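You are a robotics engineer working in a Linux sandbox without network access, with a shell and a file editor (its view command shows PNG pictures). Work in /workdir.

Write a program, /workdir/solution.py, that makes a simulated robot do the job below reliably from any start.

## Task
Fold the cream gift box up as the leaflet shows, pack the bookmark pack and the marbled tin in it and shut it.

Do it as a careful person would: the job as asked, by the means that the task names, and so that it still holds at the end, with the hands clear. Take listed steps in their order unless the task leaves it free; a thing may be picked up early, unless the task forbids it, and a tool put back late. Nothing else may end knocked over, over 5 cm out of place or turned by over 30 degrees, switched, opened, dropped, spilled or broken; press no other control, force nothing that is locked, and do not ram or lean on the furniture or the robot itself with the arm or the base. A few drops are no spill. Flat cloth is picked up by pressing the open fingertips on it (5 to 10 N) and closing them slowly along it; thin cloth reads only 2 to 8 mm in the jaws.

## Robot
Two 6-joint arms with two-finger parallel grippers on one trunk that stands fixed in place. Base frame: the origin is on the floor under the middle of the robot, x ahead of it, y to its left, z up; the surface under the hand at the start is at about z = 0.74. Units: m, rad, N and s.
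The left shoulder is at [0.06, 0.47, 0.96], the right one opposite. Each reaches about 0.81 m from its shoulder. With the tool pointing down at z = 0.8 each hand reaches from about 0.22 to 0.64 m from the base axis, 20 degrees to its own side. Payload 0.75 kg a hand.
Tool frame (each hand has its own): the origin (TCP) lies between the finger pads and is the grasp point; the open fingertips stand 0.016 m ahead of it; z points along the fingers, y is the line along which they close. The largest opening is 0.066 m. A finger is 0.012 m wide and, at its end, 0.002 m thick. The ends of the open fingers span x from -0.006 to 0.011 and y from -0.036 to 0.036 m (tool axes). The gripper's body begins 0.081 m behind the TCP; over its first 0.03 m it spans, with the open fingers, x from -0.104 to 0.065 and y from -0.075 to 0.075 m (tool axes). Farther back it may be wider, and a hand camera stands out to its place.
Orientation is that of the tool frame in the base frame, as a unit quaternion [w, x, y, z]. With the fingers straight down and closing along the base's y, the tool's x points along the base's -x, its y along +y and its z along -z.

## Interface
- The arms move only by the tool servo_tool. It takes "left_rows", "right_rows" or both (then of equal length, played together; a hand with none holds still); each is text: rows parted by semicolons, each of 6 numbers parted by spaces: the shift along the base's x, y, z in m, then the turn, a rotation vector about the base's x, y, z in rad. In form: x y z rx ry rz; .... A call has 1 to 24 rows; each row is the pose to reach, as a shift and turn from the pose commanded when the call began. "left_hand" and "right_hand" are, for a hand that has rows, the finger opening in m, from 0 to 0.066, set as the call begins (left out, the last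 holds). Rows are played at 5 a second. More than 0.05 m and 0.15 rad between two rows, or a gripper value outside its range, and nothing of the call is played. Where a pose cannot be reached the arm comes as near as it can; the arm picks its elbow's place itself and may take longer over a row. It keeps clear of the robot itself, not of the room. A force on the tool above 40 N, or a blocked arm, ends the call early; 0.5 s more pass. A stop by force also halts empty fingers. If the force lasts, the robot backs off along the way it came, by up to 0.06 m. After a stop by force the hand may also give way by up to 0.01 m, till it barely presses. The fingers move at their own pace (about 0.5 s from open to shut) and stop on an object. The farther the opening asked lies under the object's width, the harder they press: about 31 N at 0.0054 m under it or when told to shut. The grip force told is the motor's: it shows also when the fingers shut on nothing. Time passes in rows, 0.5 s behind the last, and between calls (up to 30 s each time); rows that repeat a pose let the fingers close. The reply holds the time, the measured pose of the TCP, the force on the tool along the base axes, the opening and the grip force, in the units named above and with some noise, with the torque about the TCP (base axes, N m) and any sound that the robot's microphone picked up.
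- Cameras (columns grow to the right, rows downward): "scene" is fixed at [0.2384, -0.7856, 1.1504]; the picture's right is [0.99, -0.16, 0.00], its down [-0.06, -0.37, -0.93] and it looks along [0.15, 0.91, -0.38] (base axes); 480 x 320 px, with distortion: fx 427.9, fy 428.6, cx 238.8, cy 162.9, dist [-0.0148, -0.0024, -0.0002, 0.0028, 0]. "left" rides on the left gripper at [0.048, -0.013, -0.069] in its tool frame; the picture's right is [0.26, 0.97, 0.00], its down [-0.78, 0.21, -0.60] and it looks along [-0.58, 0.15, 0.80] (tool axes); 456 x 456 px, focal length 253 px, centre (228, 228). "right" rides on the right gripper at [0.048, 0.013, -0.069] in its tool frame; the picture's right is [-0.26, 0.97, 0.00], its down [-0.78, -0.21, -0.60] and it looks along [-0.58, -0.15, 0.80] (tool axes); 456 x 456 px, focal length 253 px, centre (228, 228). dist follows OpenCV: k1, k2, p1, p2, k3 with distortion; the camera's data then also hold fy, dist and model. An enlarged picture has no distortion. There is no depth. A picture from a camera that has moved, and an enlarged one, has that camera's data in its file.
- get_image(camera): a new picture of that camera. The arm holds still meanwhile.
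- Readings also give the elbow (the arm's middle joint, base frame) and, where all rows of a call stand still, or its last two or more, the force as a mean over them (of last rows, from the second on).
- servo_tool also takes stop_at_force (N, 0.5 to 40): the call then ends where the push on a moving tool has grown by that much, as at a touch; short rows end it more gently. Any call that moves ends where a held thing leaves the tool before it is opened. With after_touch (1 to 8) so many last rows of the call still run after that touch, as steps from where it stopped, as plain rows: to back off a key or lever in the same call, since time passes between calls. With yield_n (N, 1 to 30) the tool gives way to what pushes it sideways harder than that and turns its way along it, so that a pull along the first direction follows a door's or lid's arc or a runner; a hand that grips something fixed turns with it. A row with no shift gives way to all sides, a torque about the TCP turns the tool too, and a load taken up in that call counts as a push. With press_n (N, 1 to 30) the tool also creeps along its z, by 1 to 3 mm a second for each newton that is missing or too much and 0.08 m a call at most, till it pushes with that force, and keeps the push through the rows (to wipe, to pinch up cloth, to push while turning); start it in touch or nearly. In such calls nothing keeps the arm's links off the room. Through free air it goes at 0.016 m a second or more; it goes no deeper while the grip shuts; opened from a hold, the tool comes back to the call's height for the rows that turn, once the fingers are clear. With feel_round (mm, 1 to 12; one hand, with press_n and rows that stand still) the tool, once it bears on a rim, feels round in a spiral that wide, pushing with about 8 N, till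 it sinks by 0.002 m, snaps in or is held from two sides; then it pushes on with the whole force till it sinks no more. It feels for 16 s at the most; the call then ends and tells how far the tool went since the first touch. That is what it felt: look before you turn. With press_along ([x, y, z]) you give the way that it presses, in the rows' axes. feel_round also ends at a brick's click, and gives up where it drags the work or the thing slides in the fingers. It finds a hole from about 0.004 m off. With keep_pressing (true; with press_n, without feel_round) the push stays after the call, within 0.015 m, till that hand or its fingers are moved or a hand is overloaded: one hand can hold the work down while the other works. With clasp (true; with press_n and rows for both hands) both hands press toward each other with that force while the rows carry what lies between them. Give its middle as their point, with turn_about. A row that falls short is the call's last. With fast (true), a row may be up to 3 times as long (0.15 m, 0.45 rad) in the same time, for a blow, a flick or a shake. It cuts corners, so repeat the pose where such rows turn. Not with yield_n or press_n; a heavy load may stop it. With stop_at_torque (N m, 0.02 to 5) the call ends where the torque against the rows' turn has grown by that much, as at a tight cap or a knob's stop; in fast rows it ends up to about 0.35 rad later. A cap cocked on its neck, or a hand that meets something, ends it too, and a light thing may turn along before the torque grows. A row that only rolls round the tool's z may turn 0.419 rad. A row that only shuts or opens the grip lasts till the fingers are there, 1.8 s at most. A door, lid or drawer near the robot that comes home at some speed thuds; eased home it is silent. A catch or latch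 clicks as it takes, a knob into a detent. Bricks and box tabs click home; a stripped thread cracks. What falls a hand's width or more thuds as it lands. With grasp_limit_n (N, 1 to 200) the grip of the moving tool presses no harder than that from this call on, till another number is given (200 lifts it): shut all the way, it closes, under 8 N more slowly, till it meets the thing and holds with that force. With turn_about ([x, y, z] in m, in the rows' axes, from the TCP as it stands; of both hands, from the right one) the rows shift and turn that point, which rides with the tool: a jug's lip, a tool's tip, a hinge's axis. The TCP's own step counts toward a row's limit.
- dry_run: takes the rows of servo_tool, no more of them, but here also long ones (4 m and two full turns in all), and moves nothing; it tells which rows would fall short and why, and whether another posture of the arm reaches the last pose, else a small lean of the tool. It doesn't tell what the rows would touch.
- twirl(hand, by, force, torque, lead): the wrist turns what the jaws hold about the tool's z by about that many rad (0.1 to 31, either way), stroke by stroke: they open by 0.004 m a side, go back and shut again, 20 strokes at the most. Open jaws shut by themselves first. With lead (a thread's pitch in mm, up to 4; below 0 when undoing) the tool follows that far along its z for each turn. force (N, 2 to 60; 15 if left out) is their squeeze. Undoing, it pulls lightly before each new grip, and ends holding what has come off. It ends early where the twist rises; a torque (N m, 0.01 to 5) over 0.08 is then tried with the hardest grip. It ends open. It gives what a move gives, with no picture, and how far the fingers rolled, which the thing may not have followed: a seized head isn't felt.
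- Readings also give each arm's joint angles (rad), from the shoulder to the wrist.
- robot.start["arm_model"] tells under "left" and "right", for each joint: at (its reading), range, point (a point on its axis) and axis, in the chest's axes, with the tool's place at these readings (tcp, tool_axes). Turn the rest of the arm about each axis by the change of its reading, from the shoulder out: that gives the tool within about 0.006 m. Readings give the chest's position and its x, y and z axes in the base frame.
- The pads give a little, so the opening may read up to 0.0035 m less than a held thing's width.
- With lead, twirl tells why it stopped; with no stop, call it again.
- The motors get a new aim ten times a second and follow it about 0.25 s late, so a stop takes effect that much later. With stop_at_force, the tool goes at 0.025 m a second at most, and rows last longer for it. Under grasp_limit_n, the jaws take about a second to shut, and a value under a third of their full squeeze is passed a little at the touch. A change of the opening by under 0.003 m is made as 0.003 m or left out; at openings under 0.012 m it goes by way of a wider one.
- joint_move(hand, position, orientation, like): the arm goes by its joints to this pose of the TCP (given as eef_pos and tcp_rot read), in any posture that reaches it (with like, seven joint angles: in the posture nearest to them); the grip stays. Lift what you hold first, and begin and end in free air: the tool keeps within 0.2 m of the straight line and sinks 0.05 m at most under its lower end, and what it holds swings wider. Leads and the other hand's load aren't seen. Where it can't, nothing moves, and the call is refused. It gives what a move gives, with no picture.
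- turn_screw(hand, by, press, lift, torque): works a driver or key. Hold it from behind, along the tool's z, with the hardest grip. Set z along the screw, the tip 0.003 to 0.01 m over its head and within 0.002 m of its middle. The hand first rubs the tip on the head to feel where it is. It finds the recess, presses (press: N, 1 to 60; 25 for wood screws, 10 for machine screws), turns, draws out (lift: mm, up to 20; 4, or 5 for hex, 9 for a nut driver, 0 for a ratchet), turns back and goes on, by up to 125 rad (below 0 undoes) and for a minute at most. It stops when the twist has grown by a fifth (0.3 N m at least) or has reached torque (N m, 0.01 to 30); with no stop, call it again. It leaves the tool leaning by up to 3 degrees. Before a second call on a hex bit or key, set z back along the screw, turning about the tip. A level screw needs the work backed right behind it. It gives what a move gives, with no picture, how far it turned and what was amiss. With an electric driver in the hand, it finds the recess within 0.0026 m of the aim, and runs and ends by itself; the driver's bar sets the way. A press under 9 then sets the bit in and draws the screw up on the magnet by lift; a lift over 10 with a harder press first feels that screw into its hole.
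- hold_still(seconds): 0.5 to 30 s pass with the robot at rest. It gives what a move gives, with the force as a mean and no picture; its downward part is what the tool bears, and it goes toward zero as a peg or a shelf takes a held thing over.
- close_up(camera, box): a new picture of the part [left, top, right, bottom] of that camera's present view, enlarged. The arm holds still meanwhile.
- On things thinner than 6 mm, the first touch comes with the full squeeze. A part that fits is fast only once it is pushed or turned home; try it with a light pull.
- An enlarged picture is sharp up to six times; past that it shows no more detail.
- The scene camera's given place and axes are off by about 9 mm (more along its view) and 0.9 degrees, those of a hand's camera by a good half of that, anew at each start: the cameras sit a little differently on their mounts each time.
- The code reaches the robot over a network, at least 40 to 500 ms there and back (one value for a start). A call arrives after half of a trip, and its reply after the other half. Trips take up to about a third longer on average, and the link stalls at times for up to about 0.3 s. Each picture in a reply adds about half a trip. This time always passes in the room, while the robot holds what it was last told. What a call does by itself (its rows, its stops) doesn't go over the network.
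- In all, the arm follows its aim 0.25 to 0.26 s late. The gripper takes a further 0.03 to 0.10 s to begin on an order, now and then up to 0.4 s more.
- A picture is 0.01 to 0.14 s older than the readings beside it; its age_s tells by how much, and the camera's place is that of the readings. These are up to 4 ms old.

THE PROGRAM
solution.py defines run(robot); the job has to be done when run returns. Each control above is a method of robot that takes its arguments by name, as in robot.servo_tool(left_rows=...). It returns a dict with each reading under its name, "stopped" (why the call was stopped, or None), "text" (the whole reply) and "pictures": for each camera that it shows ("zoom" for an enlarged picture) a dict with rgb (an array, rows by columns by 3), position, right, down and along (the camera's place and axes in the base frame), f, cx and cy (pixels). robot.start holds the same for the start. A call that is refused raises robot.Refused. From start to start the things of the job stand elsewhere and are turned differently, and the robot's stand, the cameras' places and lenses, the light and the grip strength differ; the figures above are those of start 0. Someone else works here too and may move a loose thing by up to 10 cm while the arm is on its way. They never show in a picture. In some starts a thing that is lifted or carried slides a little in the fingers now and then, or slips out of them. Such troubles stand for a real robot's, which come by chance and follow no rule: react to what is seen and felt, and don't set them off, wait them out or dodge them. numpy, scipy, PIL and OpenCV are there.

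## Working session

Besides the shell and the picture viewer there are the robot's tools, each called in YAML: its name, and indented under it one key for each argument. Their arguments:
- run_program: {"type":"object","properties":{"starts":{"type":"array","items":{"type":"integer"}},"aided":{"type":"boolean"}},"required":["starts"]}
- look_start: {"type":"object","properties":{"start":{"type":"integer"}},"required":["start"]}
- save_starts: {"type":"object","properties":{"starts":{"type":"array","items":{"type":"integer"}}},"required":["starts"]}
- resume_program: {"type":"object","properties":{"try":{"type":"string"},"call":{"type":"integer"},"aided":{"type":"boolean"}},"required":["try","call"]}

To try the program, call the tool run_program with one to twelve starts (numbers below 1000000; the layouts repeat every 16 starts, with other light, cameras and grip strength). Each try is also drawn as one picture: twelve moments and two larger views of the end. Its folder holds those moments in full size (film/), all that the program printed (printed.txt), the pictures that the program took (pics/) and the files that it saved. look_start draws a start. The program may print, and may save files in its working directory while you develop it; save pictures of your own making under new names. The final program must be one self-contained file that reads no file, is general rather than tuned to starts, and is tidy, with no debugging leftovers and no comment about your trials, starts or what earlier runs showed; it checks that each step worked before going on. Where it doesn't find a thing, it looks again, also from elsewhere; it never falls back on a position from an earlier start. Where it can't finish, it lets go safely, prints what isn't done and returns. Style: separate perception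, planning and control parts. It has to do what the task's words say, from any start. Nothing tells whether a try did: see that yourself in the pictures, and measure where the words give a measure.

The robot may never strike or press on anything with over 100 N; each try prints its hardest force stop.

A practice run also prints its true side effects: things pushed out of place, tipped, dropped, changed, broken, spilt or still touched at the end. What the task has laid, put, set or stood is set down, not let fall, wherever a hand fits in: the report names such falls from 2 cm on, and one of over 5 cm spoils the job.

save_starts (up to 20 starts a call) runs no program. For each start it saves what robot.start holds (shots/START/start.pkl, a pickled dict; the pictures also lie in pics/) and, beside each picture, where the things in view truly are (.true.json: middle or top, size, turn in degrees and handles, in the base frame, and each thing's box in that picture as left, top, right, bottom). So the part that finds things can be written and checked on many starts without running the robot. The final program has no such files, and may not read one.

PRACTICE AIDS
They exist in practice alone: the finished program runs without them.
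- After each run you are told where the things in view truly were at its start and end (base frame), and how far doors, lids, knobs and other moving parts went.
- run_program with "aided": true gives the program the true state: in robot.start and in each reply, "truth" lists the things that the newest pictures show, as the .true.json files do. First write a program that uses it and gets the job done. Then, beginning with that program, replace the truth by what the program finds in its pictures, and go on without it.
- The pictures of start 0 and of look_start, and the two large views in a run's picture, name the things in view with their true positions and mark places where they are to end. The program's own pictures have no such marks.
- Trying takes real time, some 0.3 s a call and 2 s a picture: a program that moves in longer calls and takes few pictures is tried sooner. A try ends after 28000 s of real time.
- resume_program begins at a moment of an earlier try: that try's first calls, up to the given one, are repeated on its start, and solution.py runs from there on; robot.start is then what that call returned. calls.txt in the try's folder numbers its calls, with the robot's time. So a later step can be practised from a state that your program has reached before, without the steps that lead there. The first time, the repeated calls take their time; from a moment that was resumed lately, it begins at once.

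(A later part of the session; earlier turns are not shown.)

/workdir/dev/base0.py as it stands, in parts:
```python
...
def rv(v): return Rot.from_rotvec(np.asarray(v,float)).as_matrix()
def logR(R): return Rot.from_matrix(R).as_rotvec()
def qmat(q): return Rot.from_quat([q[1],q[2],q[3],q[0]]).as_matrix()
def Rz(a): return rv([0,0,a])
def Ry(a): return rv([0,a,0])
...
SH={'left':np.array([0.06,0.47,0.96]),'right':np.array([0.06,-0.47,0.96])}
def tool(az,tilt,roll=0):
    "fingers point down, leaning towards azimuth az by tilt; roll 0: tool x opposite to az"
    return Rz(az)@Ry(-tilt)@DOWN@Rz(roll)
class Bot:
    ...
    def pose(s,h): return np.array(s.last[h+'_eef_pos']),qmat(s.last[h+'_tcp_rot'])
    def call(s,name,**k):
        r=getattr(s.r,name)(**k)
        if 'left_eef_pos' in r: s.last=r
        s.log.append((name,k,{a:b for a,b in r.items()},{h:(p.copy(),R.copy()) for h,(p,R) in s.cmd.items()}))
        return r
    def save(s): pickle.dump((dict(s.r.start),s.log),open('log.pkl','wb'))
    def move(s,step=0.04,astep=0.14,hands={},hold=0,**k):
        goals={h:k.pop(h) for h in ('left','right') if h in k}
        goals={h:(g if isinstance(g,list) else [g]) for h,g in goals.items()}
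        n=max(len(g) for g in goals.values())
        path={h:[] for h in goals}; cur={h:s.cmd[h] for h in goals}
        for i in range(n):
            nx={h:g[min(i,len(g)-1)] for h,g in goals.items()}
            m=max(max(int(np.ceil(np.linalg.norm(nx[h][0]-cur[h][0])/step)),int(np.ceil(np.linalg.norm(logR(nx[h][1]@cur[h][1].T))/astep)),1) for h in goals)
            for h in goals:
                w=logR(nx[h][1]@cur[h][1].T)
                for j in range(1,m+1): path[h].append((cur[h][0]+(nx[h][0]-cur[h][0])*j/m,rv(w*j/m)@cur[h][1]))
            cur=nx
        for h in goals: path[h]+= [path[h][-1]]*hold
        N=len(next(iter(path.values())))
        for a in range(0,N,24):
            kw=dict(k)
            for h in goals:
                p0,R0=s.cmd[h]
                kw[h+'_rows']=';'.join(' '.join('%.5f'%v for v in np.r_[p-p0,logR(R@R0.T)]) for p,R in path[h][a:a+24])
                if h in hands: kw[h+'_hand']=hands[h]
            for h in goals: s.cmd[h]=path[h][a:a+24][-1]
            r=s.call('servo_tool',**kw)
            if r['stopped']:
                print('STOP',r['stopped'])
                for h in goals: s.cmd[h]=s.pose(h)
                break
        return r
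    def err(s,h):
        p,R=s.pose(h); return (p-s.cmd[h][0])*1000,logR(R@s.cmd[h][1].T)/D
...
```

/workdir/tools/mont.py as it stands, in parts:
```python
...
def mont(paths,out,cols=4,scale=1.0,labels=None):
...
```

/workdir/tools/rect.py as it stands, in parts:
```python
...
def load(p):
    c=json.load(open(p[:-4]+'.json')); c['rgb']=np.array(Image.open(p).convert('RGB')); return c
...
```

View /workdir/tmp/m.png

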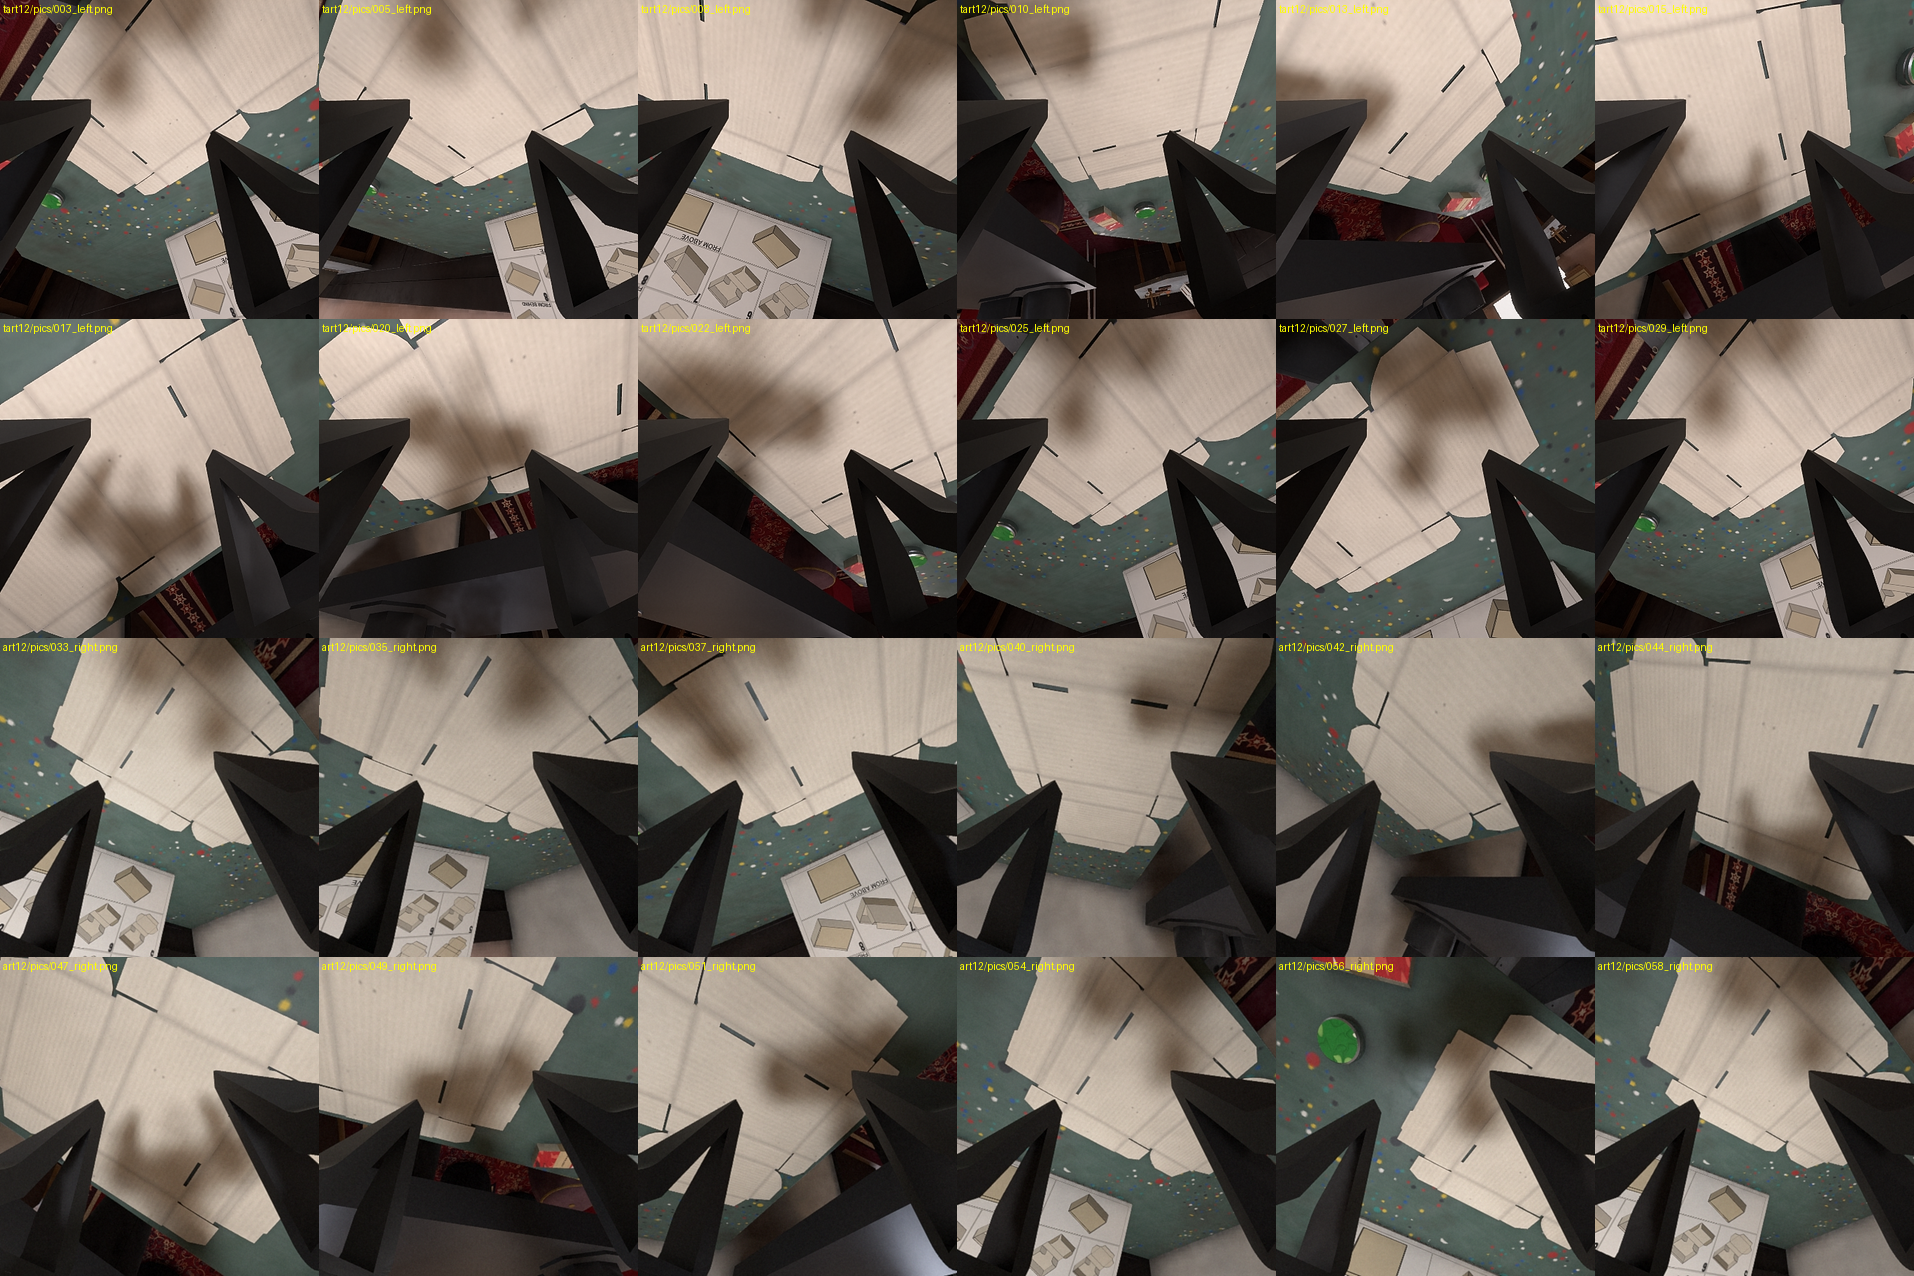

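View /workdir/runs/004_start12/film.png

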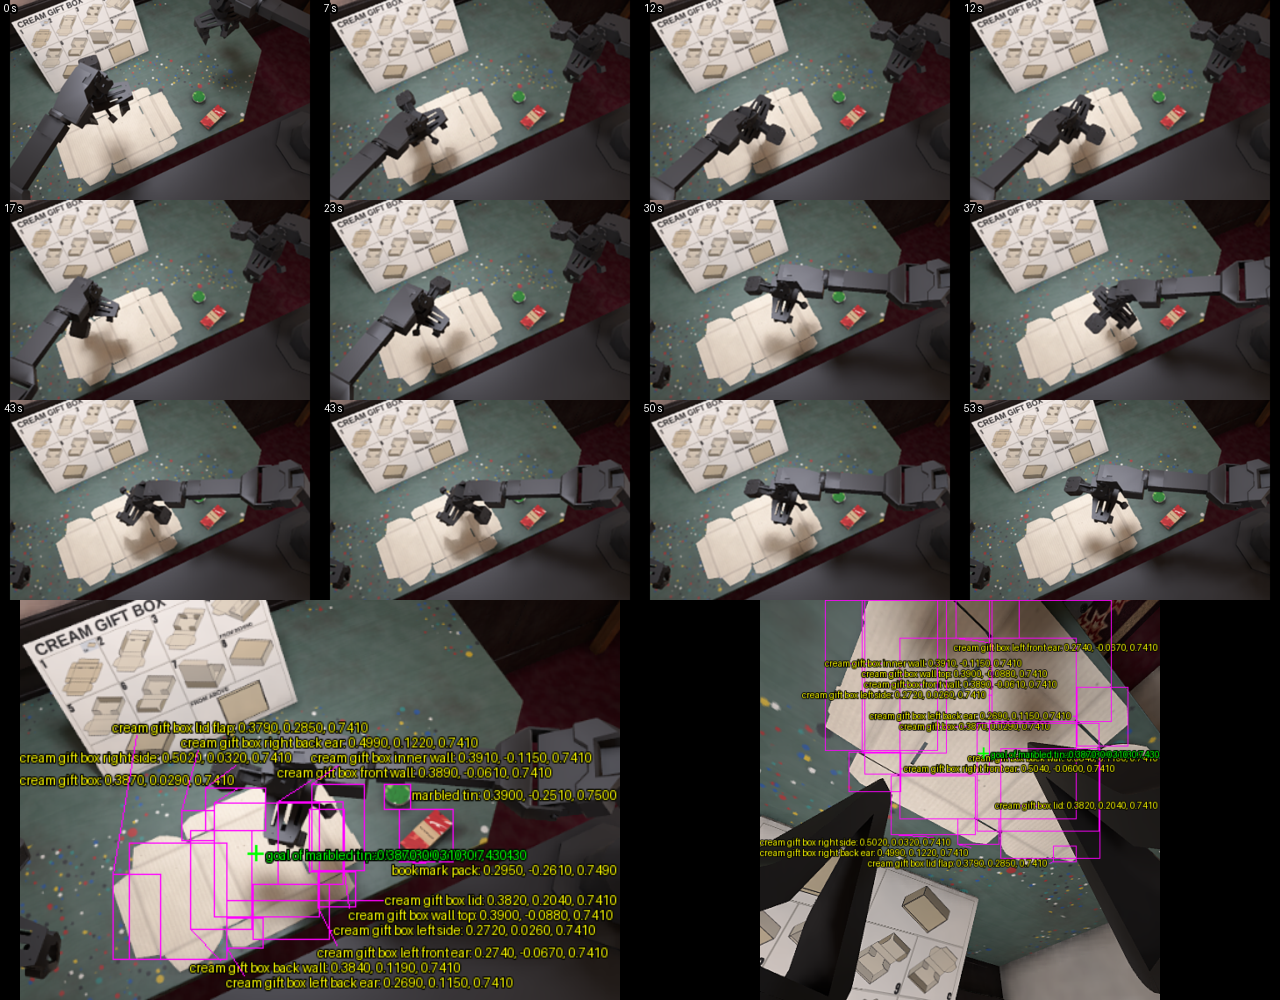

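```bash
cd /workdir; cat > dev/fit0.py <<'E'
import numpy as np, cv2, pickle, sys
exec(open('/workdir/dev/base0.py').read())
HALF=[(0,-164.3),(32,-164.3),(34,-167.4),(65,-167.4),(67,-164.3),(85,-164.3),(88,-120.4),(88,-113.7),(91.5,-113.7),None,(94,-113.7),(94,-122.2),(125.5,-122.2),(136.4,-103),(136.4,-63.2),(138.7,-63.2),(138.7,63.2),(136.4,63.2),(136.4,98),(126,116.7),(94,116.7),None,(94,120.5),(110,133),(126,165),(126,217),(87,231),(87,236.5),(82,236.5),(70.5,275.7),(0,275.7),None,(32,-61.7),(32,-57),(68.5,-57),(68.5,-61.7),(32,-61.7)]
def samples(sp=5):
    P=[];N=[];I=[]
    for sg in (1,-1):
        for k,(a,b) in enumerate(zip(HALF,HALF[1:])):
            if a is None or b is None: continue
            a=np.array(a,float);b=np.array(b,float);L=np.linalg.norm(b-a)
            if L<4: continue
            n=max(1,int((L-3)/sp)); t=(b-a)/L; nn=np.array([t[1],-t[0]])
            for j in range(n):
                p=a+t*(1.5+(L-3)*(j+.5)/n)
                P.append([sg*p[0],p[1],0]);N.append([sg*nn[0],nn[1],0]);I.append(k)
    return np.array(P)/1000,np.array(N),np.array(I)
def camRt(c): return np.stack([c['right'],c['down'],c['along']],1).astype(float),np.array(c['position'],float)
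def ortho(R): u,_,v=np.linalg.svd(R); return u@v
def project(c,R,t,P):
    d=(P-t)@R
    return np.stack([c['cx']+c['f']*d[:,0]/d[:,2],c['cy']+c['f']*d[:,1]/d[:,2]],1),d[:,2]
def fitcam(c,R,t,P,N,fm,rads=(22,16,10,6,4,3,3)):
    im=c['rgb'].astype(np.float32); g=cv2.GaussianBlur(im[...,0],(0,0),0.7)
    R0,t0=R.copy(),t.copy()
    for rad in rads:
        uv,z=project(c,R,t,P); T=np.cross([0,0,1],N)
        u2,_=project(c,R,t,P+T*1e-3); u3,_=project(c,R,t,P+N*1e-3)
        tt=u2-uv; n=np.stack([tt[:,1],-tt[:,0]],1); n/=np.linalg.norm(n,axis=1)[:,None]; n*=np.sign(((u3-uv)*n).sum(1))[:,None]
        s=np.arange(-rad-1,rad+1.01,0.5)
        X=(uv[:,None,:]+s[None,:,None]*n[:,None,:]-0.5).astype(np.float32)
        pr=cv2.remap(g,X[...,0],X[...,1],cv2.INTER_LINEAR,borderMode=cv2.BORDER_REPLICATE)
        m=cv2.remap(fm,X[...,0],X[...,1],cv2.INTER_NEAREST,borderValue=1)
        gr=(pr[:,:-2]-pr[:,2:]); gr[(m[:,2:]>0)|(m[:,:-2]>0)]=0
        k=np.argmax(gr*np.exp(-0.5*(s[1:-1]/rad/1.2)**2),1); k=np.clip(k,1,gr.shape[1]-2); ii=np.arange(len(k))
        a,b,cc=gr[ii,k-1],gr[ii,k],gr[ii,k+1]
        off=s[1:-1][k]+0.5*np.clip(0.5*(a-cc)/np.minimum(a-2*b+cc,-1e-3),-1,1)
        ok=(z>0.02)&(b>15)&(a>0)&(cc>0)
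        tgt=uv+off[:,None]*n
        for it in range(5):
            uv,_=project(c,R,t,P); r=((uv-tgt)*n).sum(1)
            J=[]
            for j in range(6):
                e=np.zeros(6);e[j]=1e-5
                u,_=project(c,rv(e[3:])@R,t+e[:3],P); J.append(((u-uv)*n).sum(1)/1e-5)
            J=np.array(J).T; w=ok/(1+(r/(rad*0.25))**2)**2
            W=np.diag([1/.02**2]*3+[1/.1**2]*3)*rad**2*.1
            H=J.T@(J*w[:,None])+W
            dx=-np.linalg.solve(H,J.T@(w*r)+W@np.r_[t-t0,logR(R@R0.T)])
            t=t+dx[:3];R=rv(dx[3:])@R
    return R,t,r,ok&(abs(r)<2),np.sqrt(np.diag(np.linalg.inv(H))),tgt
if __name__=='__main__':
    st,log=pickle.load(open('runs/004_start12/log.pkl','rb'))
    T={t['name']:t for t in log[-1][2]['truth']}
    ctr=np.array([0.387,0.029,0.7428]); yaw=1.7*D
    P,N,I=samples(); Pw=P@Rz(yaw).T+ctr; Nw=N@Rz(yaw).T
    out=[];res=[];ims=[]
    for h in ('left','right'):
        L=[l for l in log if l[0]=='get_image' and l[1]['camera']==h]
        mx=np.max([l[2]['pictures'][h]['rgb'][...,0] for l in L],0)
        fm=cv2.dilate((cv2.GaussianBlur(mx,(0,0),1)<95).astype(np.uint8),np.ones((7,7)))
        for l in L:
            c=l[2]['pictures'][h]; R0,t0=camRt(c); R0=ortho(R0)
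            R,t,r,ok,sd,tgt=fitcam(c,R0,t0,Pw,Nw,fm)
            p=np.array(l[2][h+'_eef_pos']); Rt=qmat(l[2][h+'_tcp_rot'])
            dR=R@R0.T; ptrue=t+dR@(p-t0)
            print(h,ok.sum(),'%.2f'%r[ok].std(),'dp',np.round((ptrue-p)*1e3,1),'drot',np.round(logR(dR)/D,1),'tool',np.round(Rt.T@logR(dR)/D,1),'sd',np.round(sd[:3]*1e3,1),np.round(Rt.T@(t0-p)*1e3,1))
            out.append((h,l[2][h+'_joint angles'],p,Rt,R0,t0,R,t,sd,l[2][h+'_ft_force']))
            im=c['rgb'].copy(); uv,z=project(c,R,t,Pw)
            for u,o in zip(uv[z>0],ok[z>0]): cv2.circle(im,tuple(np.clip(u,-999,999).astype(int).tolist()),1,(0,255,0) if o else (255,0,0),-1)
            ims.append(im)
    pickle.dump((st['arm_model'],out),open('tmp/cal12.pkl','wb'))
    sys.path.insert(0,'tools'); from mont import mont; mont(ims,'tmp/m.png',6,0.6)
E
python3 dev/fit0.py
```

```text
Traceback (most recent call last):
  File "/workdir/dev/fit0.py", line 63, in <module>
    p=np.array(l[2][h+'_eef_pos']); Rt=qmat(l[2][h+'_tcp_rot'])
               ~~~~^^^^^^^^^^^^^^
KeyError: 'left_eef_pos'
```

```bash
cd /workdir; python3 - <<'E'
import pickle
st,log=pickle.load(open('runs/004_start12/log.pkl','rb'))
l=[l for l in log if l[0]=='get_image'][0]
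print({k:v for k,v in l[2].items() if k not in('pictures','truth')}); print({k:v for k,v in l[2]['pictures']['left'].items() if k!='rgb'})
print(log[1][2]['text'])
E
sed -i "s/^    out=\[\];res=\[\];ims=\[\]/    out=[];res=[];ims=[]\n    for a,b in zip(log,log[1:]):\n        if b[0]=='get_image': b[2].update({k:v for k,v in a[2].items() if k not in b[2]})/" dev/fit0.py; python3 dev/fit0.py
```

```text
{'stopped': None, 'text': 'taken', 'taken': ''}
{'position': array([0.3178, 0.1204, 1.006 ]), 'right': array([ 0.6012,  0.7989, -0.0169]), 'down': array([ 0.6495, -0.4762,  0.5927]), 'along': array([ 0.4655, -0.3673, -0.8052]), 'f': 252.7, 'cx': 228.0, 'cy': 228.0, 'age_s': 0.023}
time: 3.6
left_eef_pos: [0.3564, 0.0899, 0.9366]
left_tcp_rot: [-0.004, 0.437, 0.899, -0.008]
left_ft_force: [0.4, -2.2, 4.1]
left_wrist_torque: [0.26, 0.09, 0.02]
left_width: 0.0659
left_finger_force: 0.0
left_joint angles: [0.902, 0.469, 0.0, 1.318, 0.017, 1.356, -0.007]
left_elbow: [0.1771, 0.322, 1.2012]
right_eef_pos: [0.3017, -0.361, 1.0033]
right_tcp_rot: [-0.001, -0.255, 0.967, 0.004]
right_ft_force: [6.5, 2.1, 1.7]
right_wrist_torque: [-0.2, 0.17, -0.03]
right_width: 0.0659
right_finger_force: 0.0
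right_joint angles: [0.417, -0.29, 0.0, 2.066, 0.009, 1.365, -0.103]
right_elbow: [0.0339, -0.4821, 1.2651]
left joints allow a turn about the tool's z of: [2.967, -2.967]
chest position: [-0.0002, -0.0, 0.9602]
chest axes: [[1.0, 0.0, 0.0], [0.0, 1.0, 0.0], [0.0, 0.0, 1.0]]
left 142 0.39 dp [4.7 2.9 3.3] drot [ 0.2  1.3 -3.6] tool [0.9 1.  3.6] sd [2.1 1.1 0.7] [ 47.8 -12.8 -69.2]
left 104 0.42 dp [5.7 3.8 3.2] drot [ 1.   0.5 -2.9] tool [0.4 1.1 2.8] sd [1.6 1.3 0.9] [ 47.9 -12.3 -69.1]
left 67 0.38 dp [ 3.7  9.  -0.5] drot [ 0.8  0.7 -3.1] tool [-0.5  1.3  3. ] sd [1.1 1.1 0.9] [ 47.9 -12.6 -69.5]
left 127 0.40 dp [ 3.3 -2.1  3.7] drot [ 0.4  0.2 -2.9] tool [ 0.7 -0.2  2.9] sd [1.2 0.6 0.5] [ 47.9 -12.4 -69.6]
left 113 0.24 dp [2.8 0.1 3.9] drot [ 0.9 -0.3 -2.6] tool [ 0.6 -0.5  2.7] sd [1.6 0.7 0.6] [ 47.6 -12.4 -69.1]
left 120 0.45 dp [-2.1  2.8  0.5] drot [ 0.6  0.4 -2.9] tool [-0.7 -1.2  2.6] sd [1.  0.6 0.5] [ 47.9 -12.3 -69.5]
left 140 0.49 dp [-2.5  4.3 -0. ] drot [ 0.8  0.6 -3. ] tool [-1.1 -1.2  2.7] sd [0.9 0.5 0.3] [ 48.1 -12.7 -69.6]
left 105 0.50 dp [-5.1  2.1  3.8] drot [-1.4  2.1 -3.4] tool [-2.3 -0.8  3.5] sd [1.4 1.3 0.5] [ 47.8 -12.8 -69.3]
left 97 0.23 dp [ 2.6 -4.   3.4] drot [-0.8  1.9 -3.9] tool [ 0.8 -1.7  3.9] sd [2.  1.3 0.9] [ 47.9 -12.8 -69.5]
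left 135 0.41 dp [5.5 3.1 2.8] drot [ 0.1  1.5 -3.6] tool [1.  1.1 3.7] sd [1.9 1.1 0.6] [ 47.8 -12.9 -70.1]
left 179 0.47 dp [6.5 1.8 3.4] drot [-1.   2.4 -3.4] tool [1.4 1.1 3.9] sd [1.2 0.6 0.4] [ 47.9 -12.7 -69.4]
left 147 0.43 dp [5.2 2.8 3.2] drot [ 0.2  1.4 -3.6] tool [1.  1.1 3.6] sd [2.1 1.1 0.7] [ 47.5 -12.8 -69.8]
right 183 0.39 dp [-6.7  2.7  1.3] drot [ 0.4 -1.  -3. ] tool [ 0.6 -0.9  3. ] sd [1.2 0.6 0.5] [ 47.3  12.8 -69.3]
right 147 0.39 dp [-6.1  2.4  2. ] drot [ 0.8 -0.2 -2.9] tool [ 0.4 -0.8  2.9] sd [0.8 0.4 0.4] [ 48.3  12.8 -68.9]
right 111 0.35 dp [-2.7  5.5  2.7] drot [ 1.   0.3 -2.7] tool [-0.6 -0.2  2.9] sd [0.8 0.7 0.7] [ 48.2  12.5 -69.2]
right 163 0.32 dp [-2.1 -0.2  2.7] drot [ 0.7 -0.1 -2.9] tool [ 0.7 -0.1  2.9] sd [0.8 0.2 0.4] [ 47.8  12.8 -69. ]
right 119 0.51 dp [-1.  -1.1  2.5] drot [ 1.2  0.5 -2.6] tool [0.8 0.3 2.8] sd [0.8 0.4 0.6] [ 48.   12.9 -69. ]
right 124 0.38 dp [1.8 0.7 4.1] drot [ 1.6  0.7 -2.6] tool [0.5 0.8 3. ] sd [0.8 0.5 0.5] [ 46.9  12.4 -69.1]
right 126 0.35 dp [3.2 2.1 4.3] drot [ 1.7  0.9 -2.5] tool [0.5 0.7 3. ] sd [1.1 0.6 0.4] [ 47.7  12.5 -69.1]
right 104 0.25 dp [2.3 2.5 1.8] drot [ 1.  -0.8 -2.9] tool [0.4 1.2 2.9] sd [1.2 0.8 0.8] [ 47.6  12.9 -69.1]
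right 146 0.38 dp [1.4 0.2 1.9] drot [ 0.4 -0.4 -2.9] tool [ 0.7 -0.   2.8] sd [0.8 0.4 0.4] [ 47.5  12.9 -69.2]
right 178 0.45 dp [-6.6  3.   1.5] drot [ 0.4 -1.1 -2.9] tool [ 0.6 -0.9  2.9] sd [1.1 0.6 0.5] [ 48.   12.9 -69. ]
right 156 0.45 dp [-0.7  3.9  3.5] drot [-0.1 -0.4 -2.7] tool [-0.3 -0.2  2.7] sd [1.3 0.7 0.7] [ 48.3  12.7 -69.1]
right 186 0.39 dp [-6.3  2.8  1.6] drot [ 0.4 -0.8 -3. ] tool [ 0.5 -0.8  3. ] sd [1.2 0.6 0.5] [ 47.7  12.7 -69.4]
```

```bash
cd /workdir; cat > dev/kin0.py <<'E'
exec(open('/workdir/dev/base0.py').read())
from scipy.optimize import least_squares
J=[0,1,3,4,5,6]
def fk(m,q):
    R=np.eye(3);t=np.zeros(3);ax=[];pt=[]
    for k,j in enumerate(J):
        a=np.array(m['axis'][j]);a/=np.linalg.norm(a);p=np.array(m['point'][j])+[0,0,.96]
        ax.append(R@a);pt.append(R@p+t)
        Q=rv(a*(q[k]-m['at'][j])); t=t+R@(p-Q@p); R=R@Q
    return R@(np.array(m['tcp'])+[0,0,.96])+t,R@np.array(m['tool_axes']).T,np.array(ax),np.array(pt)
if __name__=='__main__':
  am,out=pickle.load(open('tmp/cal12.pkl','rb'))
  for h in am:
    m=am[h]; p,R,ax,pt=fk(m,np.zeros(6)); print(h,p,R,ax,pt,sep='\n')
    O=[o for o in out if o[0]==h]
    for o in O[:4]:
        p,R,_,_=fk(m,np.array(o[1])[J]); print((p-o[2])*1e3,logR(R@o[3].T)/D)
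    for mode in (0,1):
      def res(x):
        r=[]
        for o in O:
            q=np.array(o[1])[J]; p,R,ax,pt=fk(m,q)
            tau=np.array([np.cross((p*.35+pt[4]*.65 if j<3 else p*.5+pt[4]*.5)-pt[j],[0,0,-1])@ax[j] for j in range(6)])
            p2,R2,_,_=fk(m,q+x[:6]+(np.r_[0,x[12],x[13],x[14],x[14],0]*tau if mode else 0))
            Rc=R.T@o[4]; tc=o[3].T@(o[5]-o[2])
            Rp=R2@rv(x[9:12])@o[3].T@o[4]; tp=(p2-p+o[2])+R2@(tc+x[6:9])
            tcp=lambda R_,t_: t_-R_@o[4].T@(o[5]-o[2])
            r.append(np.r_[(tcp(Rp,tp)-tcp(o[6],o[7]))*1e3,logR(Rp@o[6].T)/D*3])
        return np.r_[np.ravel(r),x[:6]/.04,x[6:9]/.004,x[9:12]/.008,x[12:]/.3]
      s=least_squares(res,np.zeros(15)); r=s.fun[:72].reshape(-1,6)
      print('dq',s.x[:6]/D,'cam',s.x[6:9]*1e3,s.x[9:12]/D,s.x[12:],'rms',r.std(0)/[1,1,1,3,3,3])
E
python3 dev/kin0.py
cat > dev/e2.py <<'E'
def run(robot):
    b=Bot(robot)
    c=robot.start['pictures']['scene']
    def box(p,w):
        d=p-c['position'];u=c['cx']+c['f']*d@c['right']/(d@c['along']);v=c['cy']+c['f']*d@c['down']/(d@c['along'])
        return [u-w*1.5,v-w,u+w*1.5,v+w]
    try:
        b.move(left=(np.array([0.3,0.45,1.0]),tool(0,0)))
        p=np.array([0.42,-0.12,0.84])
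        al=np.array(c['along']); az=np.arctan2(al[1],al[0])
        for roll,w in ((0,0.066),(0,0),(90,0.0),(-90,0.0)):
            b.move(right=(p,tool(az,0,roll*D)),hands={'right':w},hold=3)
            b.call('close_up',camera='scene',box=box(p+[0,0,.08],90))
            b.call('close_up',camera='scene',box=box(p+[0,0,.02],36))
    finally: b.save()
E
cat dev/base0.py dev/e2.py > solution.py; cat shots/14/pics/000_scene.json
```

```text
left
[0.1194 0.47   1.7597]
[[ 1.      0.0008 -0.0009]
 [-0.0008  1.     -0.    ]
 [ 0.0009  0.0001  1.    ]]
[[ 0.      0.     -1.    ]
 [-0.0001  1.      0.    ]
 [-0.0001  1.     -0.    ]
 [ 0.0001  0.     -1.    ]
 [ 0.      1.      0.    ]
 [ 0.0001  0.     -1.    ]]
[[0.06   0.47   0.9119]
 [0.06   0.47   0.96  ]
 [0.1196 0.47   1.26  ]
 [0.1195 0.47   1.4599]
 [0.1195 0.47   1.5599]
 [0.1195 0.47   1.6647]]
[-0.3931  0.1997  0.0694] [ 0.053  -0.0449  0.0229]
[ 0.2669 -0.005  -0.0927] [ 0.0327 -0.0579  0.0144]
[-0.3782 -0.0674  0.2589] [ 0.0194 -0.0697  0.0101]
[ 0.2344  0.4975 -0.1534] [ 0.0891 -0.0088  0.0869]
dq [-0.8745  0.3423 -0.5602  1.666   1.2834 -4.716 ] cam [-2.9883  4.1334 -3.1643] [-0.5763  0.1095  0.1505] [0. 0. 0.] rms [0.7768 0.5854 0.7112 0.1896 0.2239 0.1288]
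dq [-0.8773  1.1216 -1.7871  1.6662  1.3234 -4.7156] cam [-3.0172  4.1367 -2.5642] [-0.5715  0.1193  0.1509] [-0.0312  0.0752  0.0313] rms [0.6865 0.5506 0.6348 0.1927 0.2292 0.1295]
right
[ 0.1195 -0.47    1.7598]
[[ 1.     -0.001  -0.0009]
 [ 0.001   1.     -0.0001]
 [ 0.0009 -0.      1.    ]]
[[ 0.      0.      1.    ]
 [-0.0001  1.      0.    ]
 [-0.0001  1.     -0.    ]
 [-0.     -0.      1.    ]
 [-0.0002  1.      0.    ]
 [-0.0001 -0.      1.    ]]
[[ 0.06   -0.47    0.912 ]
 [ 0.06   -0.47    0.96  ]
 [ 0.1195 -0.47    1.26  ]
 [ 0.1196 -0.47    1.46  ]
 [ 0.1195 -0.4701  1.5601]
 [ 0.1196 -0.47    1.6648]]
[-0.281   0.2467 -0.1678] [-0.0394  0.0369  0.0473]
[-0.6935  0.0694 -0.3313] [-0.0111  0.0575  0.0884]
[-0.0314 -0.1568 -0.3775] [-0.1052  0.0261  0.0238]
[-0.0068  0.3561  0.0867] [ 0.0485 -0.062  -0.0182]
dq [ 0.3089 -0.0764  0.0818 -0.076  -0.795   3.1295] cam [ 2.7096  3.1808 -2.0423] [0.1665 0.1355 0.1033] [0. 0. 0.] rms [1.4722 0.4203 0.6652 0.1758 0.3415 0.0912]
dq [ 0.3089 -0.2818 -1.5224 -0.0692 -0.7778  3.1271] cam [ 2.718   3.1392 -1.3494] [0.1672 0.1718 0.1032] [0.0035 0.0978 0.0018] rms [1.3806 0.4152 0.609  0.1576 0.3695 0.0898]
{"position": [0.1792, -0.8055, 1.162], "right": [0.9741, -0.2261, 0.0], "down": [-0.0898, -0.3868, -0.9178], "along": [0.2075, 0.894, -0.3971], "f": 427.9, "cx": 238.8, "cy": 162.9, "fy": 428.6, "dist": [-0.0148, -0.0024, -0.0002, 0.0028, 0], "model": "radial", "age_s": 0.095}
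```

run_program:
  starts: [14]
  aided: true

```text
start 14: the program ran to its end; ended at 24 s after 14 calls; force stops 0; side effects: none; picture: runs/005_start14/film.png
truly, at the start (base frame, m): cream gift box middle [0.401, 0.061, 0.741], turned 3.0 degrees; bookmark pack middle [0.429, -0.28, 0.749], turned 19.0 degrees; cream gift box inside top [0.401, 0.063, 0.743], turned 3.0 degrees; marbled tin middle [0.334, -0.26, 0.75], turned -5.0 degrees; cream gift box left side middle [0.286, 0.054, 0.741], turned to 0.0 degrees (shut 90.0, open 0.0); cream gift box left back ear middle [0.281, 0.144, 0.741], turned to 0.0 degrees (shut 90.0, open 0.0); cream gift box back wall middle [0.396, 0.151, 0.741], turned to -0.0 degrees (shut 90.0, open 0.0); cream gift box left front ear middle [0.292, -0.038, 0.741], turned to -0.0 degrees (shut 90.0, open 0.0); cream gift box front wall middle [0.406, -0.029, 0.741], turned to -0.0 degrees (shut 90.0, open 0.0); cream gift box left lid wing middle [0.286, 0.233, 0.741], turned to 0.0 degrees (shut 90.0, open 0.0); cream gift box wall top middle [0.408, -0.056, 0.741], turned to -0.0 degrees (shut 90.0, open 0.0); cream gift box lid middle [0.391, 0.236, 0.741], turned to -0.0 degrees (shut 90.0, open 0.0); cream gift box inner wall middle [0.41, -0.082, 0.741], turned to 0.0 degrees (shut 90.0, open 0.0); cream gift box right side middle [0.516, 0.068, 0.741], turned to 0.0 degrees (shut 90.0, open 0.0); cream gift box right back ear middle [0.511, 0.157, 0.741], turned to 0.0 degrees (shut 90.0, open 0.0); cream gift box right front ear middle [0.521, -0.024, 0.741], turned to -0.0 degrees (shut 90.0, open 0.0)
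truly, at the end (base frame, m): cream gift box middle [0.401, 0.061, 0.741], turned 3.0 degrees; bookmark pack middle [0.429, -0.28, 0.749], turned 19.0 degrees; cream gift box inside top [0.401, 0.063, 0.743], turned 3.0 degrees; marbled tin middle [0.334, -0.26, 0.75], turned -5.0 degrees; cream gift box inner wall middle [0.41, -0.082, 0.741], turned to 0.0 degrees (shut 90.0, open 0.0); cream gift box wall top middle [0.408, -0.056, 0.741], turned to -0.0 degrees (shut 90.0, open 0.0); cream gift box front wall middle [0.406, -0.029, 0.741], turned to -0.0 degrees (shut 90.0, open 0.0); cream gift box right front ear middle [0.521, -0.024, 0.741], turned to -0.0 degrees (shut 90.0, open 0.0); cream gift box left front ear middle [0.292, -0.038, 0.741], turned to -0.0 degrees (shut 90.0, open 0.0); cream gift box right side middle [0.516, 0.068, 0.741], turned to 0.0 degrees (shut 90.0, open 0.0); cream gift box left side middle [0.286, 0.054, 0.741], turned to 0.0 degrees (shut 90.0, open 0.0); cream gift box back wall middle [0.396, 0.151, 0.741], turned to -0.0 degrees (shut 90.0, open 0.0); cream gift box lid flap middle [0.386, 0.316, 0.741], turned to 0.0 degrees (shut 90.0, open 0.0); cream gift box right back ear middle [0.511, 0.157, 0.741], turned to 0.0 degrees (shut 90.0, open 0.0); cream gift box left back ear middle [0.281, 0.144, 0.741], turned to 0.0 degrees (shut 90.0, open 0.0); cream gift box left lid wing middle [0.286, 0.233, 0.741], turned to 0.0 degrees (shut 90.0, open 0.0)
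truly, parts that move: cream gift box left side turns from 90 (shut) to 0 (open) degrees: 0 at the start, 0 to 0 on the way, 0 at the end; cream gift box left back ear turns from 90 (shut) to 0 (open) degrees: 0 at the start, 0 to 0 on the way, 0 at the end; cream gift box back wall turns from 90 (shut) to 0 (open) degrees: -0 at the start, -0 to -0 on the way, -0 at the end; cream gift box left front ear turns from 90 (shut) to 0 (open) degrees: -0 at the start, -0 to -0 on the way, -0 at the end; cream gift box front wall turns from 90 (shut) to 0 (open) degrees: -0 at the start, -0 to -0 on the way, -0 at the end; cream gift box left lid wing turns from 90 (shut) to 0 (open) degrees: 0 at the start, 0 to 0 on the way, 0 at the end; cream gift box wall top turns from 90 (shut) to 0 (open) degrees: -0 at the start, -0 to -0 on the way, -0 at the end; cream gift box lid turns from 90 (shut) to 0 (open) degrees: -0 at the start, -0 to -0 on the way, -0 at the end
```

```bash
cd /workdir; cat > dev/v.py <<'E'
import sys,pickle,numpy as np,cv2,glob
exec(open('/workdir/dev/base0.py').read())
sys.path.insert(0,'tools'); from mont import mont
st,log=pickle.load(open('runs/005_start14/log.pkl','rb'))
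ims=[]
for l in log:
    if l[0]=='servo_tool': last=l[2]
    if l[0]=='close_up':
        c=l[2]['pictures']['zoom']; p=np.array(last['right_eef_pos']);R=qmat(last['right_tcp_rot'])
        big=len(ims)%2==0
        al=np.array(c['along']); e=R[:,1] if abs(R[:,1]@al)<.5 else R[:,0]
        s=1.7 if big else 4.2
        W,H=480,480
        a=(np.arange(W)-W/2)/s/1000; z=(np.arange(H)-H*0.85)/s/1000
        A,Z=np.meshgrid(a,z); P=p+A[...,None]*e+Z[...,None]*R[:,2]-c['position']
        u=c['cx']+c['f']*(P@c['right'])/(P@c['along']);v=c['cy']+c['f']*(P@c['down'])/(P@c['along'])
        im=cv2.remap((255*(c['rgb']/255.)**0.55).astype(np.uint8),u.astype('f4'),v.astype('f4'),cv2.INTER_CUBIC)
        for k in range(-300,300,20 if big else 10):
            x=int(W/2+k*s);y=int(H*.85+k*s)
            cv2.line(im,(x,H-6),(x,H),(255,255,0));cv2.line(im,(0,y),(6,y),(255,255,0))
            cv2.putText(im,str(k),(8,y+3),0,.3,(255,255,0))
            if k%20==0: cv2.putText(im,str(k),(x-8,H-9),0,.3,(255,255,0))
        ims.append(im)
mont(ims[0::2]+ims[1::2],'tmp/m.png',4,1)
E
python3 dev/v.py
```

```text
(no output)
```

View /workdir/tmp/m.png

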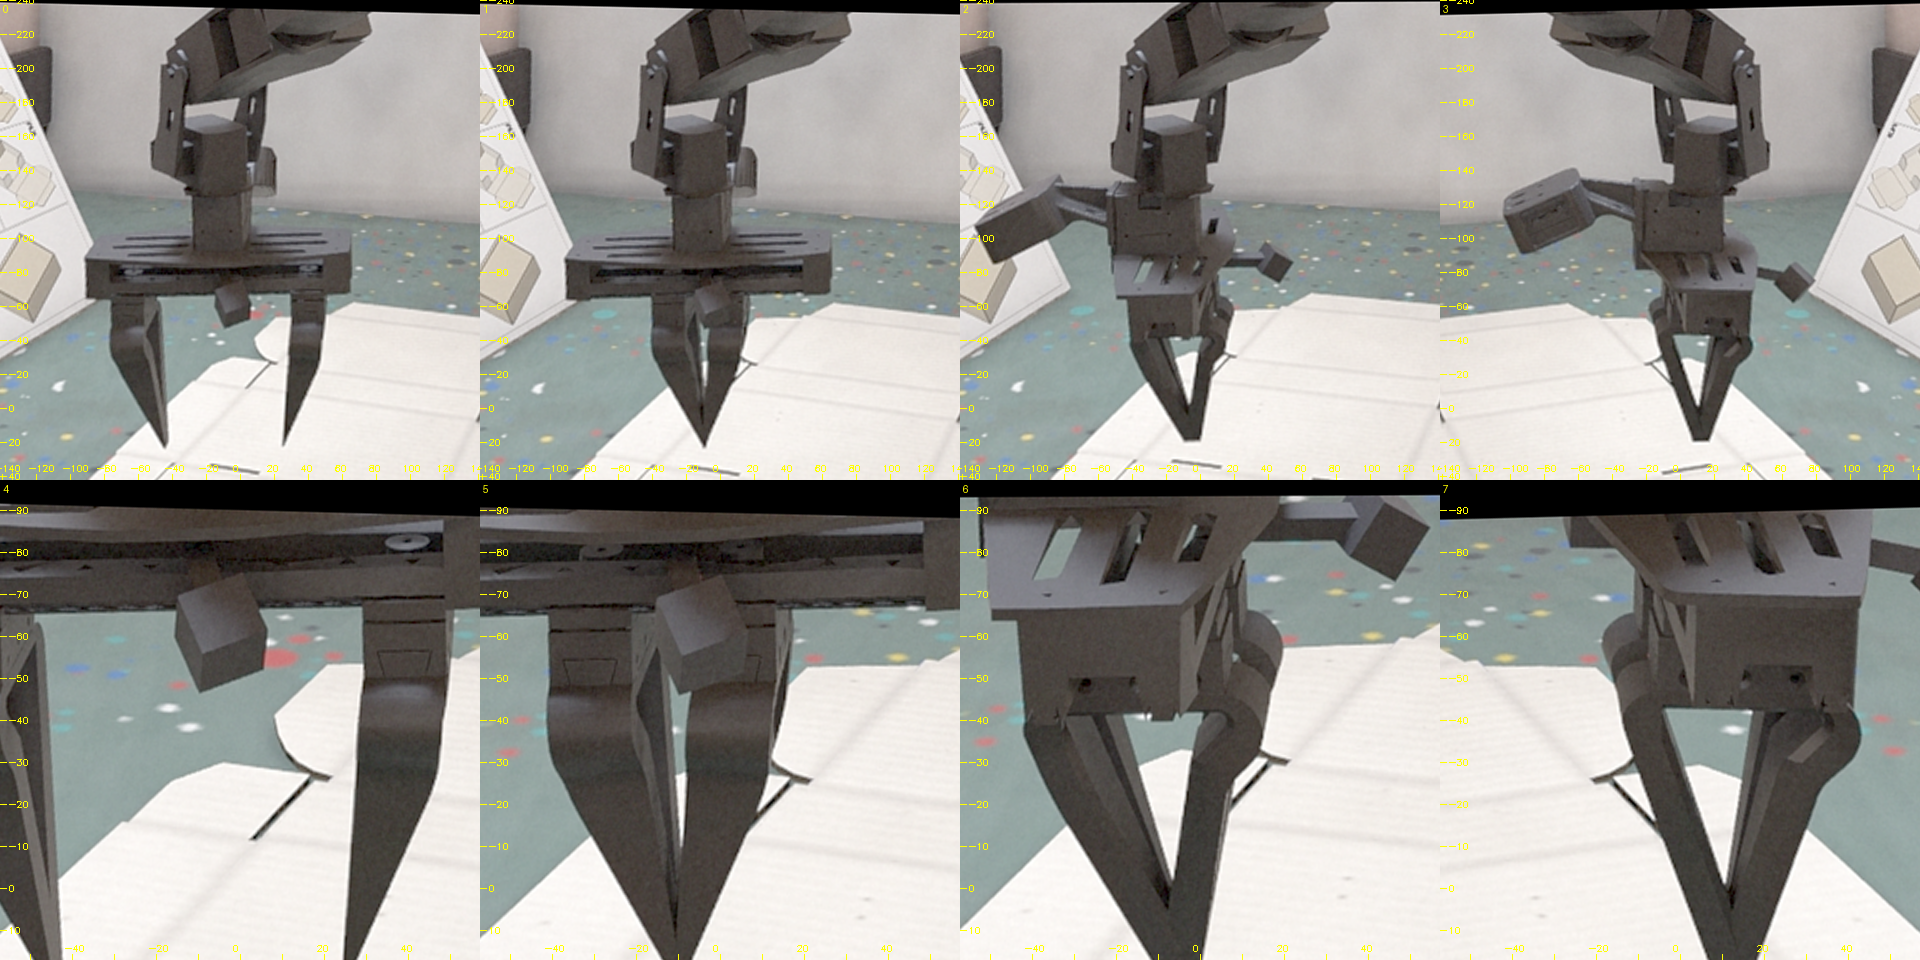

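```bash
cd /workdir; cat > dev/kin1.py <<'E'
SIDE={'left':1,'right':-1}
L1=np.hypot(0.3,0.05955); A1=np.arctan2(0.05955,0.3); L2=0.3; L3=0.1998
def fk(h,q,full=False):
    "q: yaw (ccw), shoulder, elbow, forearm roll, wrist pitch, tool roll (all right-handed)"
    R1=Rz(q[0]); R2=R1@Ry(q[1]); R3=R2@Ry(q[2]); R4=R3@Rz(q[3]); R5=R4@Ry(q[4]); R6=R5@Rz(q[5])
    s=SH[h]; e=s+R2@[0.05955,0,0.3]; w=e+R3[:,2]*L2; p=w+R5[:,2]*L3
    if full: return p,R6,np.array([R1[:,2],R2[:,1],R3[:,1],R4[:,2],R5[:,1],R6[:,2]]),np.array([s,s,e,w,w,w])
    return p,R6
def ik(h,p,R,ref=None):
    w=p-L3*R[:,2]-SH[h]; q0=np.arctan2(w[1],w[0]); r=np.hypot(w[0],w[1]); d=np.linalg.norm(w)
    c=np.clip((d*d-L1*L1-L2*L2)/(2*L1*L2),-1,1); b=np.arccos(c)
    q1=np.arctan2(r,w[2])-np.arctan2(L2*np.sin(b),L1+L2*c)-A1; q2=b+A1
    M=(Rz(q0)@Ry(q1+q2)).T@R
    q4=np.arccos(np.clip(M[2,2],-1,1)); q3=np.arctan2(M[1,2],M[0,2]); q5=np.arctan2(M[2,1],-M[2,0])
    return np.array([q0,q1,q2,q3,q4,q5])
def jac(h,q):
    p,R,ax,pt=fk(h,q,True)
    return np.vstack([np.cross(ax,p-pt).T,ax.T])
def qread(h,r):
    q=np.array(r[h+'_joint angles'])[[0,1,3,4,5,6]]
    return q*[-SIDE[h],1,1,-SIDE[h],1,-SIDE[h]]
E
cat > dev/v.py <<'E'
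exec(open('/workdir/dev/base0.py').read());exec(open('/workdir/dev/kin1.py').read())
st,log=pickle.load(open('runs/004_start12/log.pkl','rb'))
for h in ('left','right'):
  prev=qread(h,st);E=[];T=[]
  for n,k,r,cmd in log:
    if n!='servo_tool' or h+'_rows' not in k: continue
    q=qread(h,r); qc=ik(h,*cmd[h]); qm=ik(h,np.array(r[h+'_eef_pos']),qmat(r[h+'_tcp_rot']))
    tau=jac(h,q).T@np.r_[r[h+'_ft_force'],r[h+'_wrist_torque']]
    if h=='left': print(np.round((qm-q)*1e3).astype(int),'dir',np.sign(np.round(q-prev,2)).astype(int),'e',np.round((qc-q)*1e3).astype(int),'tau',np.round(tau,2)); 
    prev=q;E.append(qc-q);T.append(tau)
  E=np.array(E);T=np.array(T)
  for j in range(6):
    c=np.polyfit(E[:,j],T[:,j],1);print(h,j,c,np.std(T[:,j]-np.polyval(c,E[:,j])))
E
python3 dev/v.py
```

```text
[ 1  1 -2 -1  0  1] dir [ 1  1  1 -1 -1  1] e [ -7  10   6  17 -17  -7] tau [-0.48 -1.76 -1.46 -0.14 -0.13 -0.02]
[ 0 -1  1 -2  0  0] dir [ 0 -1  1 -1 -1  1] e [-10 -10   2  31 -21 -31] tau [-0.1   0.71 -2.67 -0.03 -1.93 -0.02]
[ 1  1 -1 -1  0  1] dir [-1 -1  1  1 -1 -1] e [ -3  -3 -15   2   5 -10] tau [ 0.23  0.81 -1.01  0.04 -1.07 -0.01]
[ 0  0  0 -3 -1  2] dir [ 1  0 -1 -1  1  1] e [-10  -3   9  28 -42 -21] tau [-0.01  0.56  1.66  0.01  0.94 -0.02]
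[ 0  0  0 -1  0  0] dir [-1  1 -1  0 -1  1] e [ -8   7  10  26 -66 -31] tau [ 0.11 -0.16  2.3   0.08  1.55  0.04]
[ 0  0 -2 -3  3  0] dir [-1  1  0  1 -1  1] e [ -1   2  15 -14 -59  19] tau [ 0.09 -0.07  1.18  0.03  0.77  0.  ]
[ 2  0  0 -4  1  3] dir [ 1  1 -1  1  1  1] e [ 11   5   9 -40 -51  44] tau [ 0.33  0.02  2.65 -0.07  1.61 -0.1 ]
[-1 -1  0  2  1 -2] dir [ 1  1 -1 -1  1  1] e [  7  -5  13 -16 -37  14] tau [ 0.11  1.36  3.6  -0.07  2.2  -0.04]
[ 1  1  0 -1  0 -1] dir [-1 -1  1 -1 -1 -1] e [ -8 -34  33  10 -52 -14] tau [ 0.11  0.27 -3.25  0.09 -2.54  0.05]
[ 1 -1 -1  0  1  0] dir [-1 -1 -1 -1  1 -1] e [ -8 -22  -4  19 -10 -19] tau [-0.01  2.32  0.49 -0.02 -0.86  0.04]
[ 1  0  1  0 -2  0] dir [ 1 -1  1  0  1 -1] e [ -9 -14   9  16  -9  -9] tau [ 0.02  0.2  -3.33 -0.11 -2.81 -0.03]
[ 1 -1  1 -1 -1 -1] dir [-1  1 -1 -1 -1  1] e [-10  13 -13  21 -12 -14] tau [0.03 0.37 2.85 0.15 2.24 0.02]
[ 0  0  1 -1 -1  2] dir [ 1 -1  1  0  1  1] e [ -8  -1  20  19 -19 -12] tau [ 0.18 -0.15 -2.11  0.05 -1.53 -0.04]
left 0 [13.7148  0.1121] 0.16450066980335332
left 1 [-36.1574   0.192 ] 0.7761870487936586
left 2 [-47.7877   0.417 ] 2.313009779911543
left 3 [ 1.0293 -0.0105] 0.07648938180262793
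left 4 [-32.0247  -1.0845] 1.5741291852036239
left 5 [-1.2462 -0.0184] 0.028293575143644268
right 0 [-0.6213 -0.1125] 0.2728458983591693
right 1 [21.4828  1.1049] 0.9315893278575483
right 2 [-32.6116   0.8141] 3.2171763078518394
right 3 [ 3.5895 -0.0027] 0.11427850379535524
right 4 [-29.4174  -0.4639] 2.286204559342421
right 5 [-1.69    0.0153] 0.03103096909986955
```

```bash
cd /workdir; cat > dev/e3.py <<'E'
def run(robot):
    b=Bot(robot)
    h='right'
    def show(tag):
        r=b.last; q=ik(h,*b.pose(h)); qc=ik(h,*b.cmd[h])
        print(tag,'%.1f'%r['time'],np.round(b.err(h)[0],1),np.round((qc-q)*1e3).astype(int),r[h+'_ft_force'],r[h+'_wrist_torque'])
    try:
        show('start')
        b.move(right=b.cmd[h]); show('zero')
        p=np.array([0.40,-0.06,0.80]);R=tool(50*D,20*D)
        b.move(right=(p,R),hands={h:0}); show('go')
        b.call('hold_still',seconds=1); show('hold')
        b.move(right=b.cmd[h]); show('zero')
        q0=ik(h,p,R)
        for j in range(6):
            for s in (1,2,3,2,1,0,-1,0):
                q=q0.copy(); q[j]+=s*(0.015 if j<3 else 0.03)
                b.move(right=fk(h,q)); show('j%d %2d'%(j,s))
    finally: b.save()
E
cat dev/base0.py dev/kin1.py dev/e3.py > solution.py; sed -i 's/^                b.move(right=fk(h,q)); show/                b.move(right=fk(h,q)); show/' solution.py
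```

```text
(no output)
```

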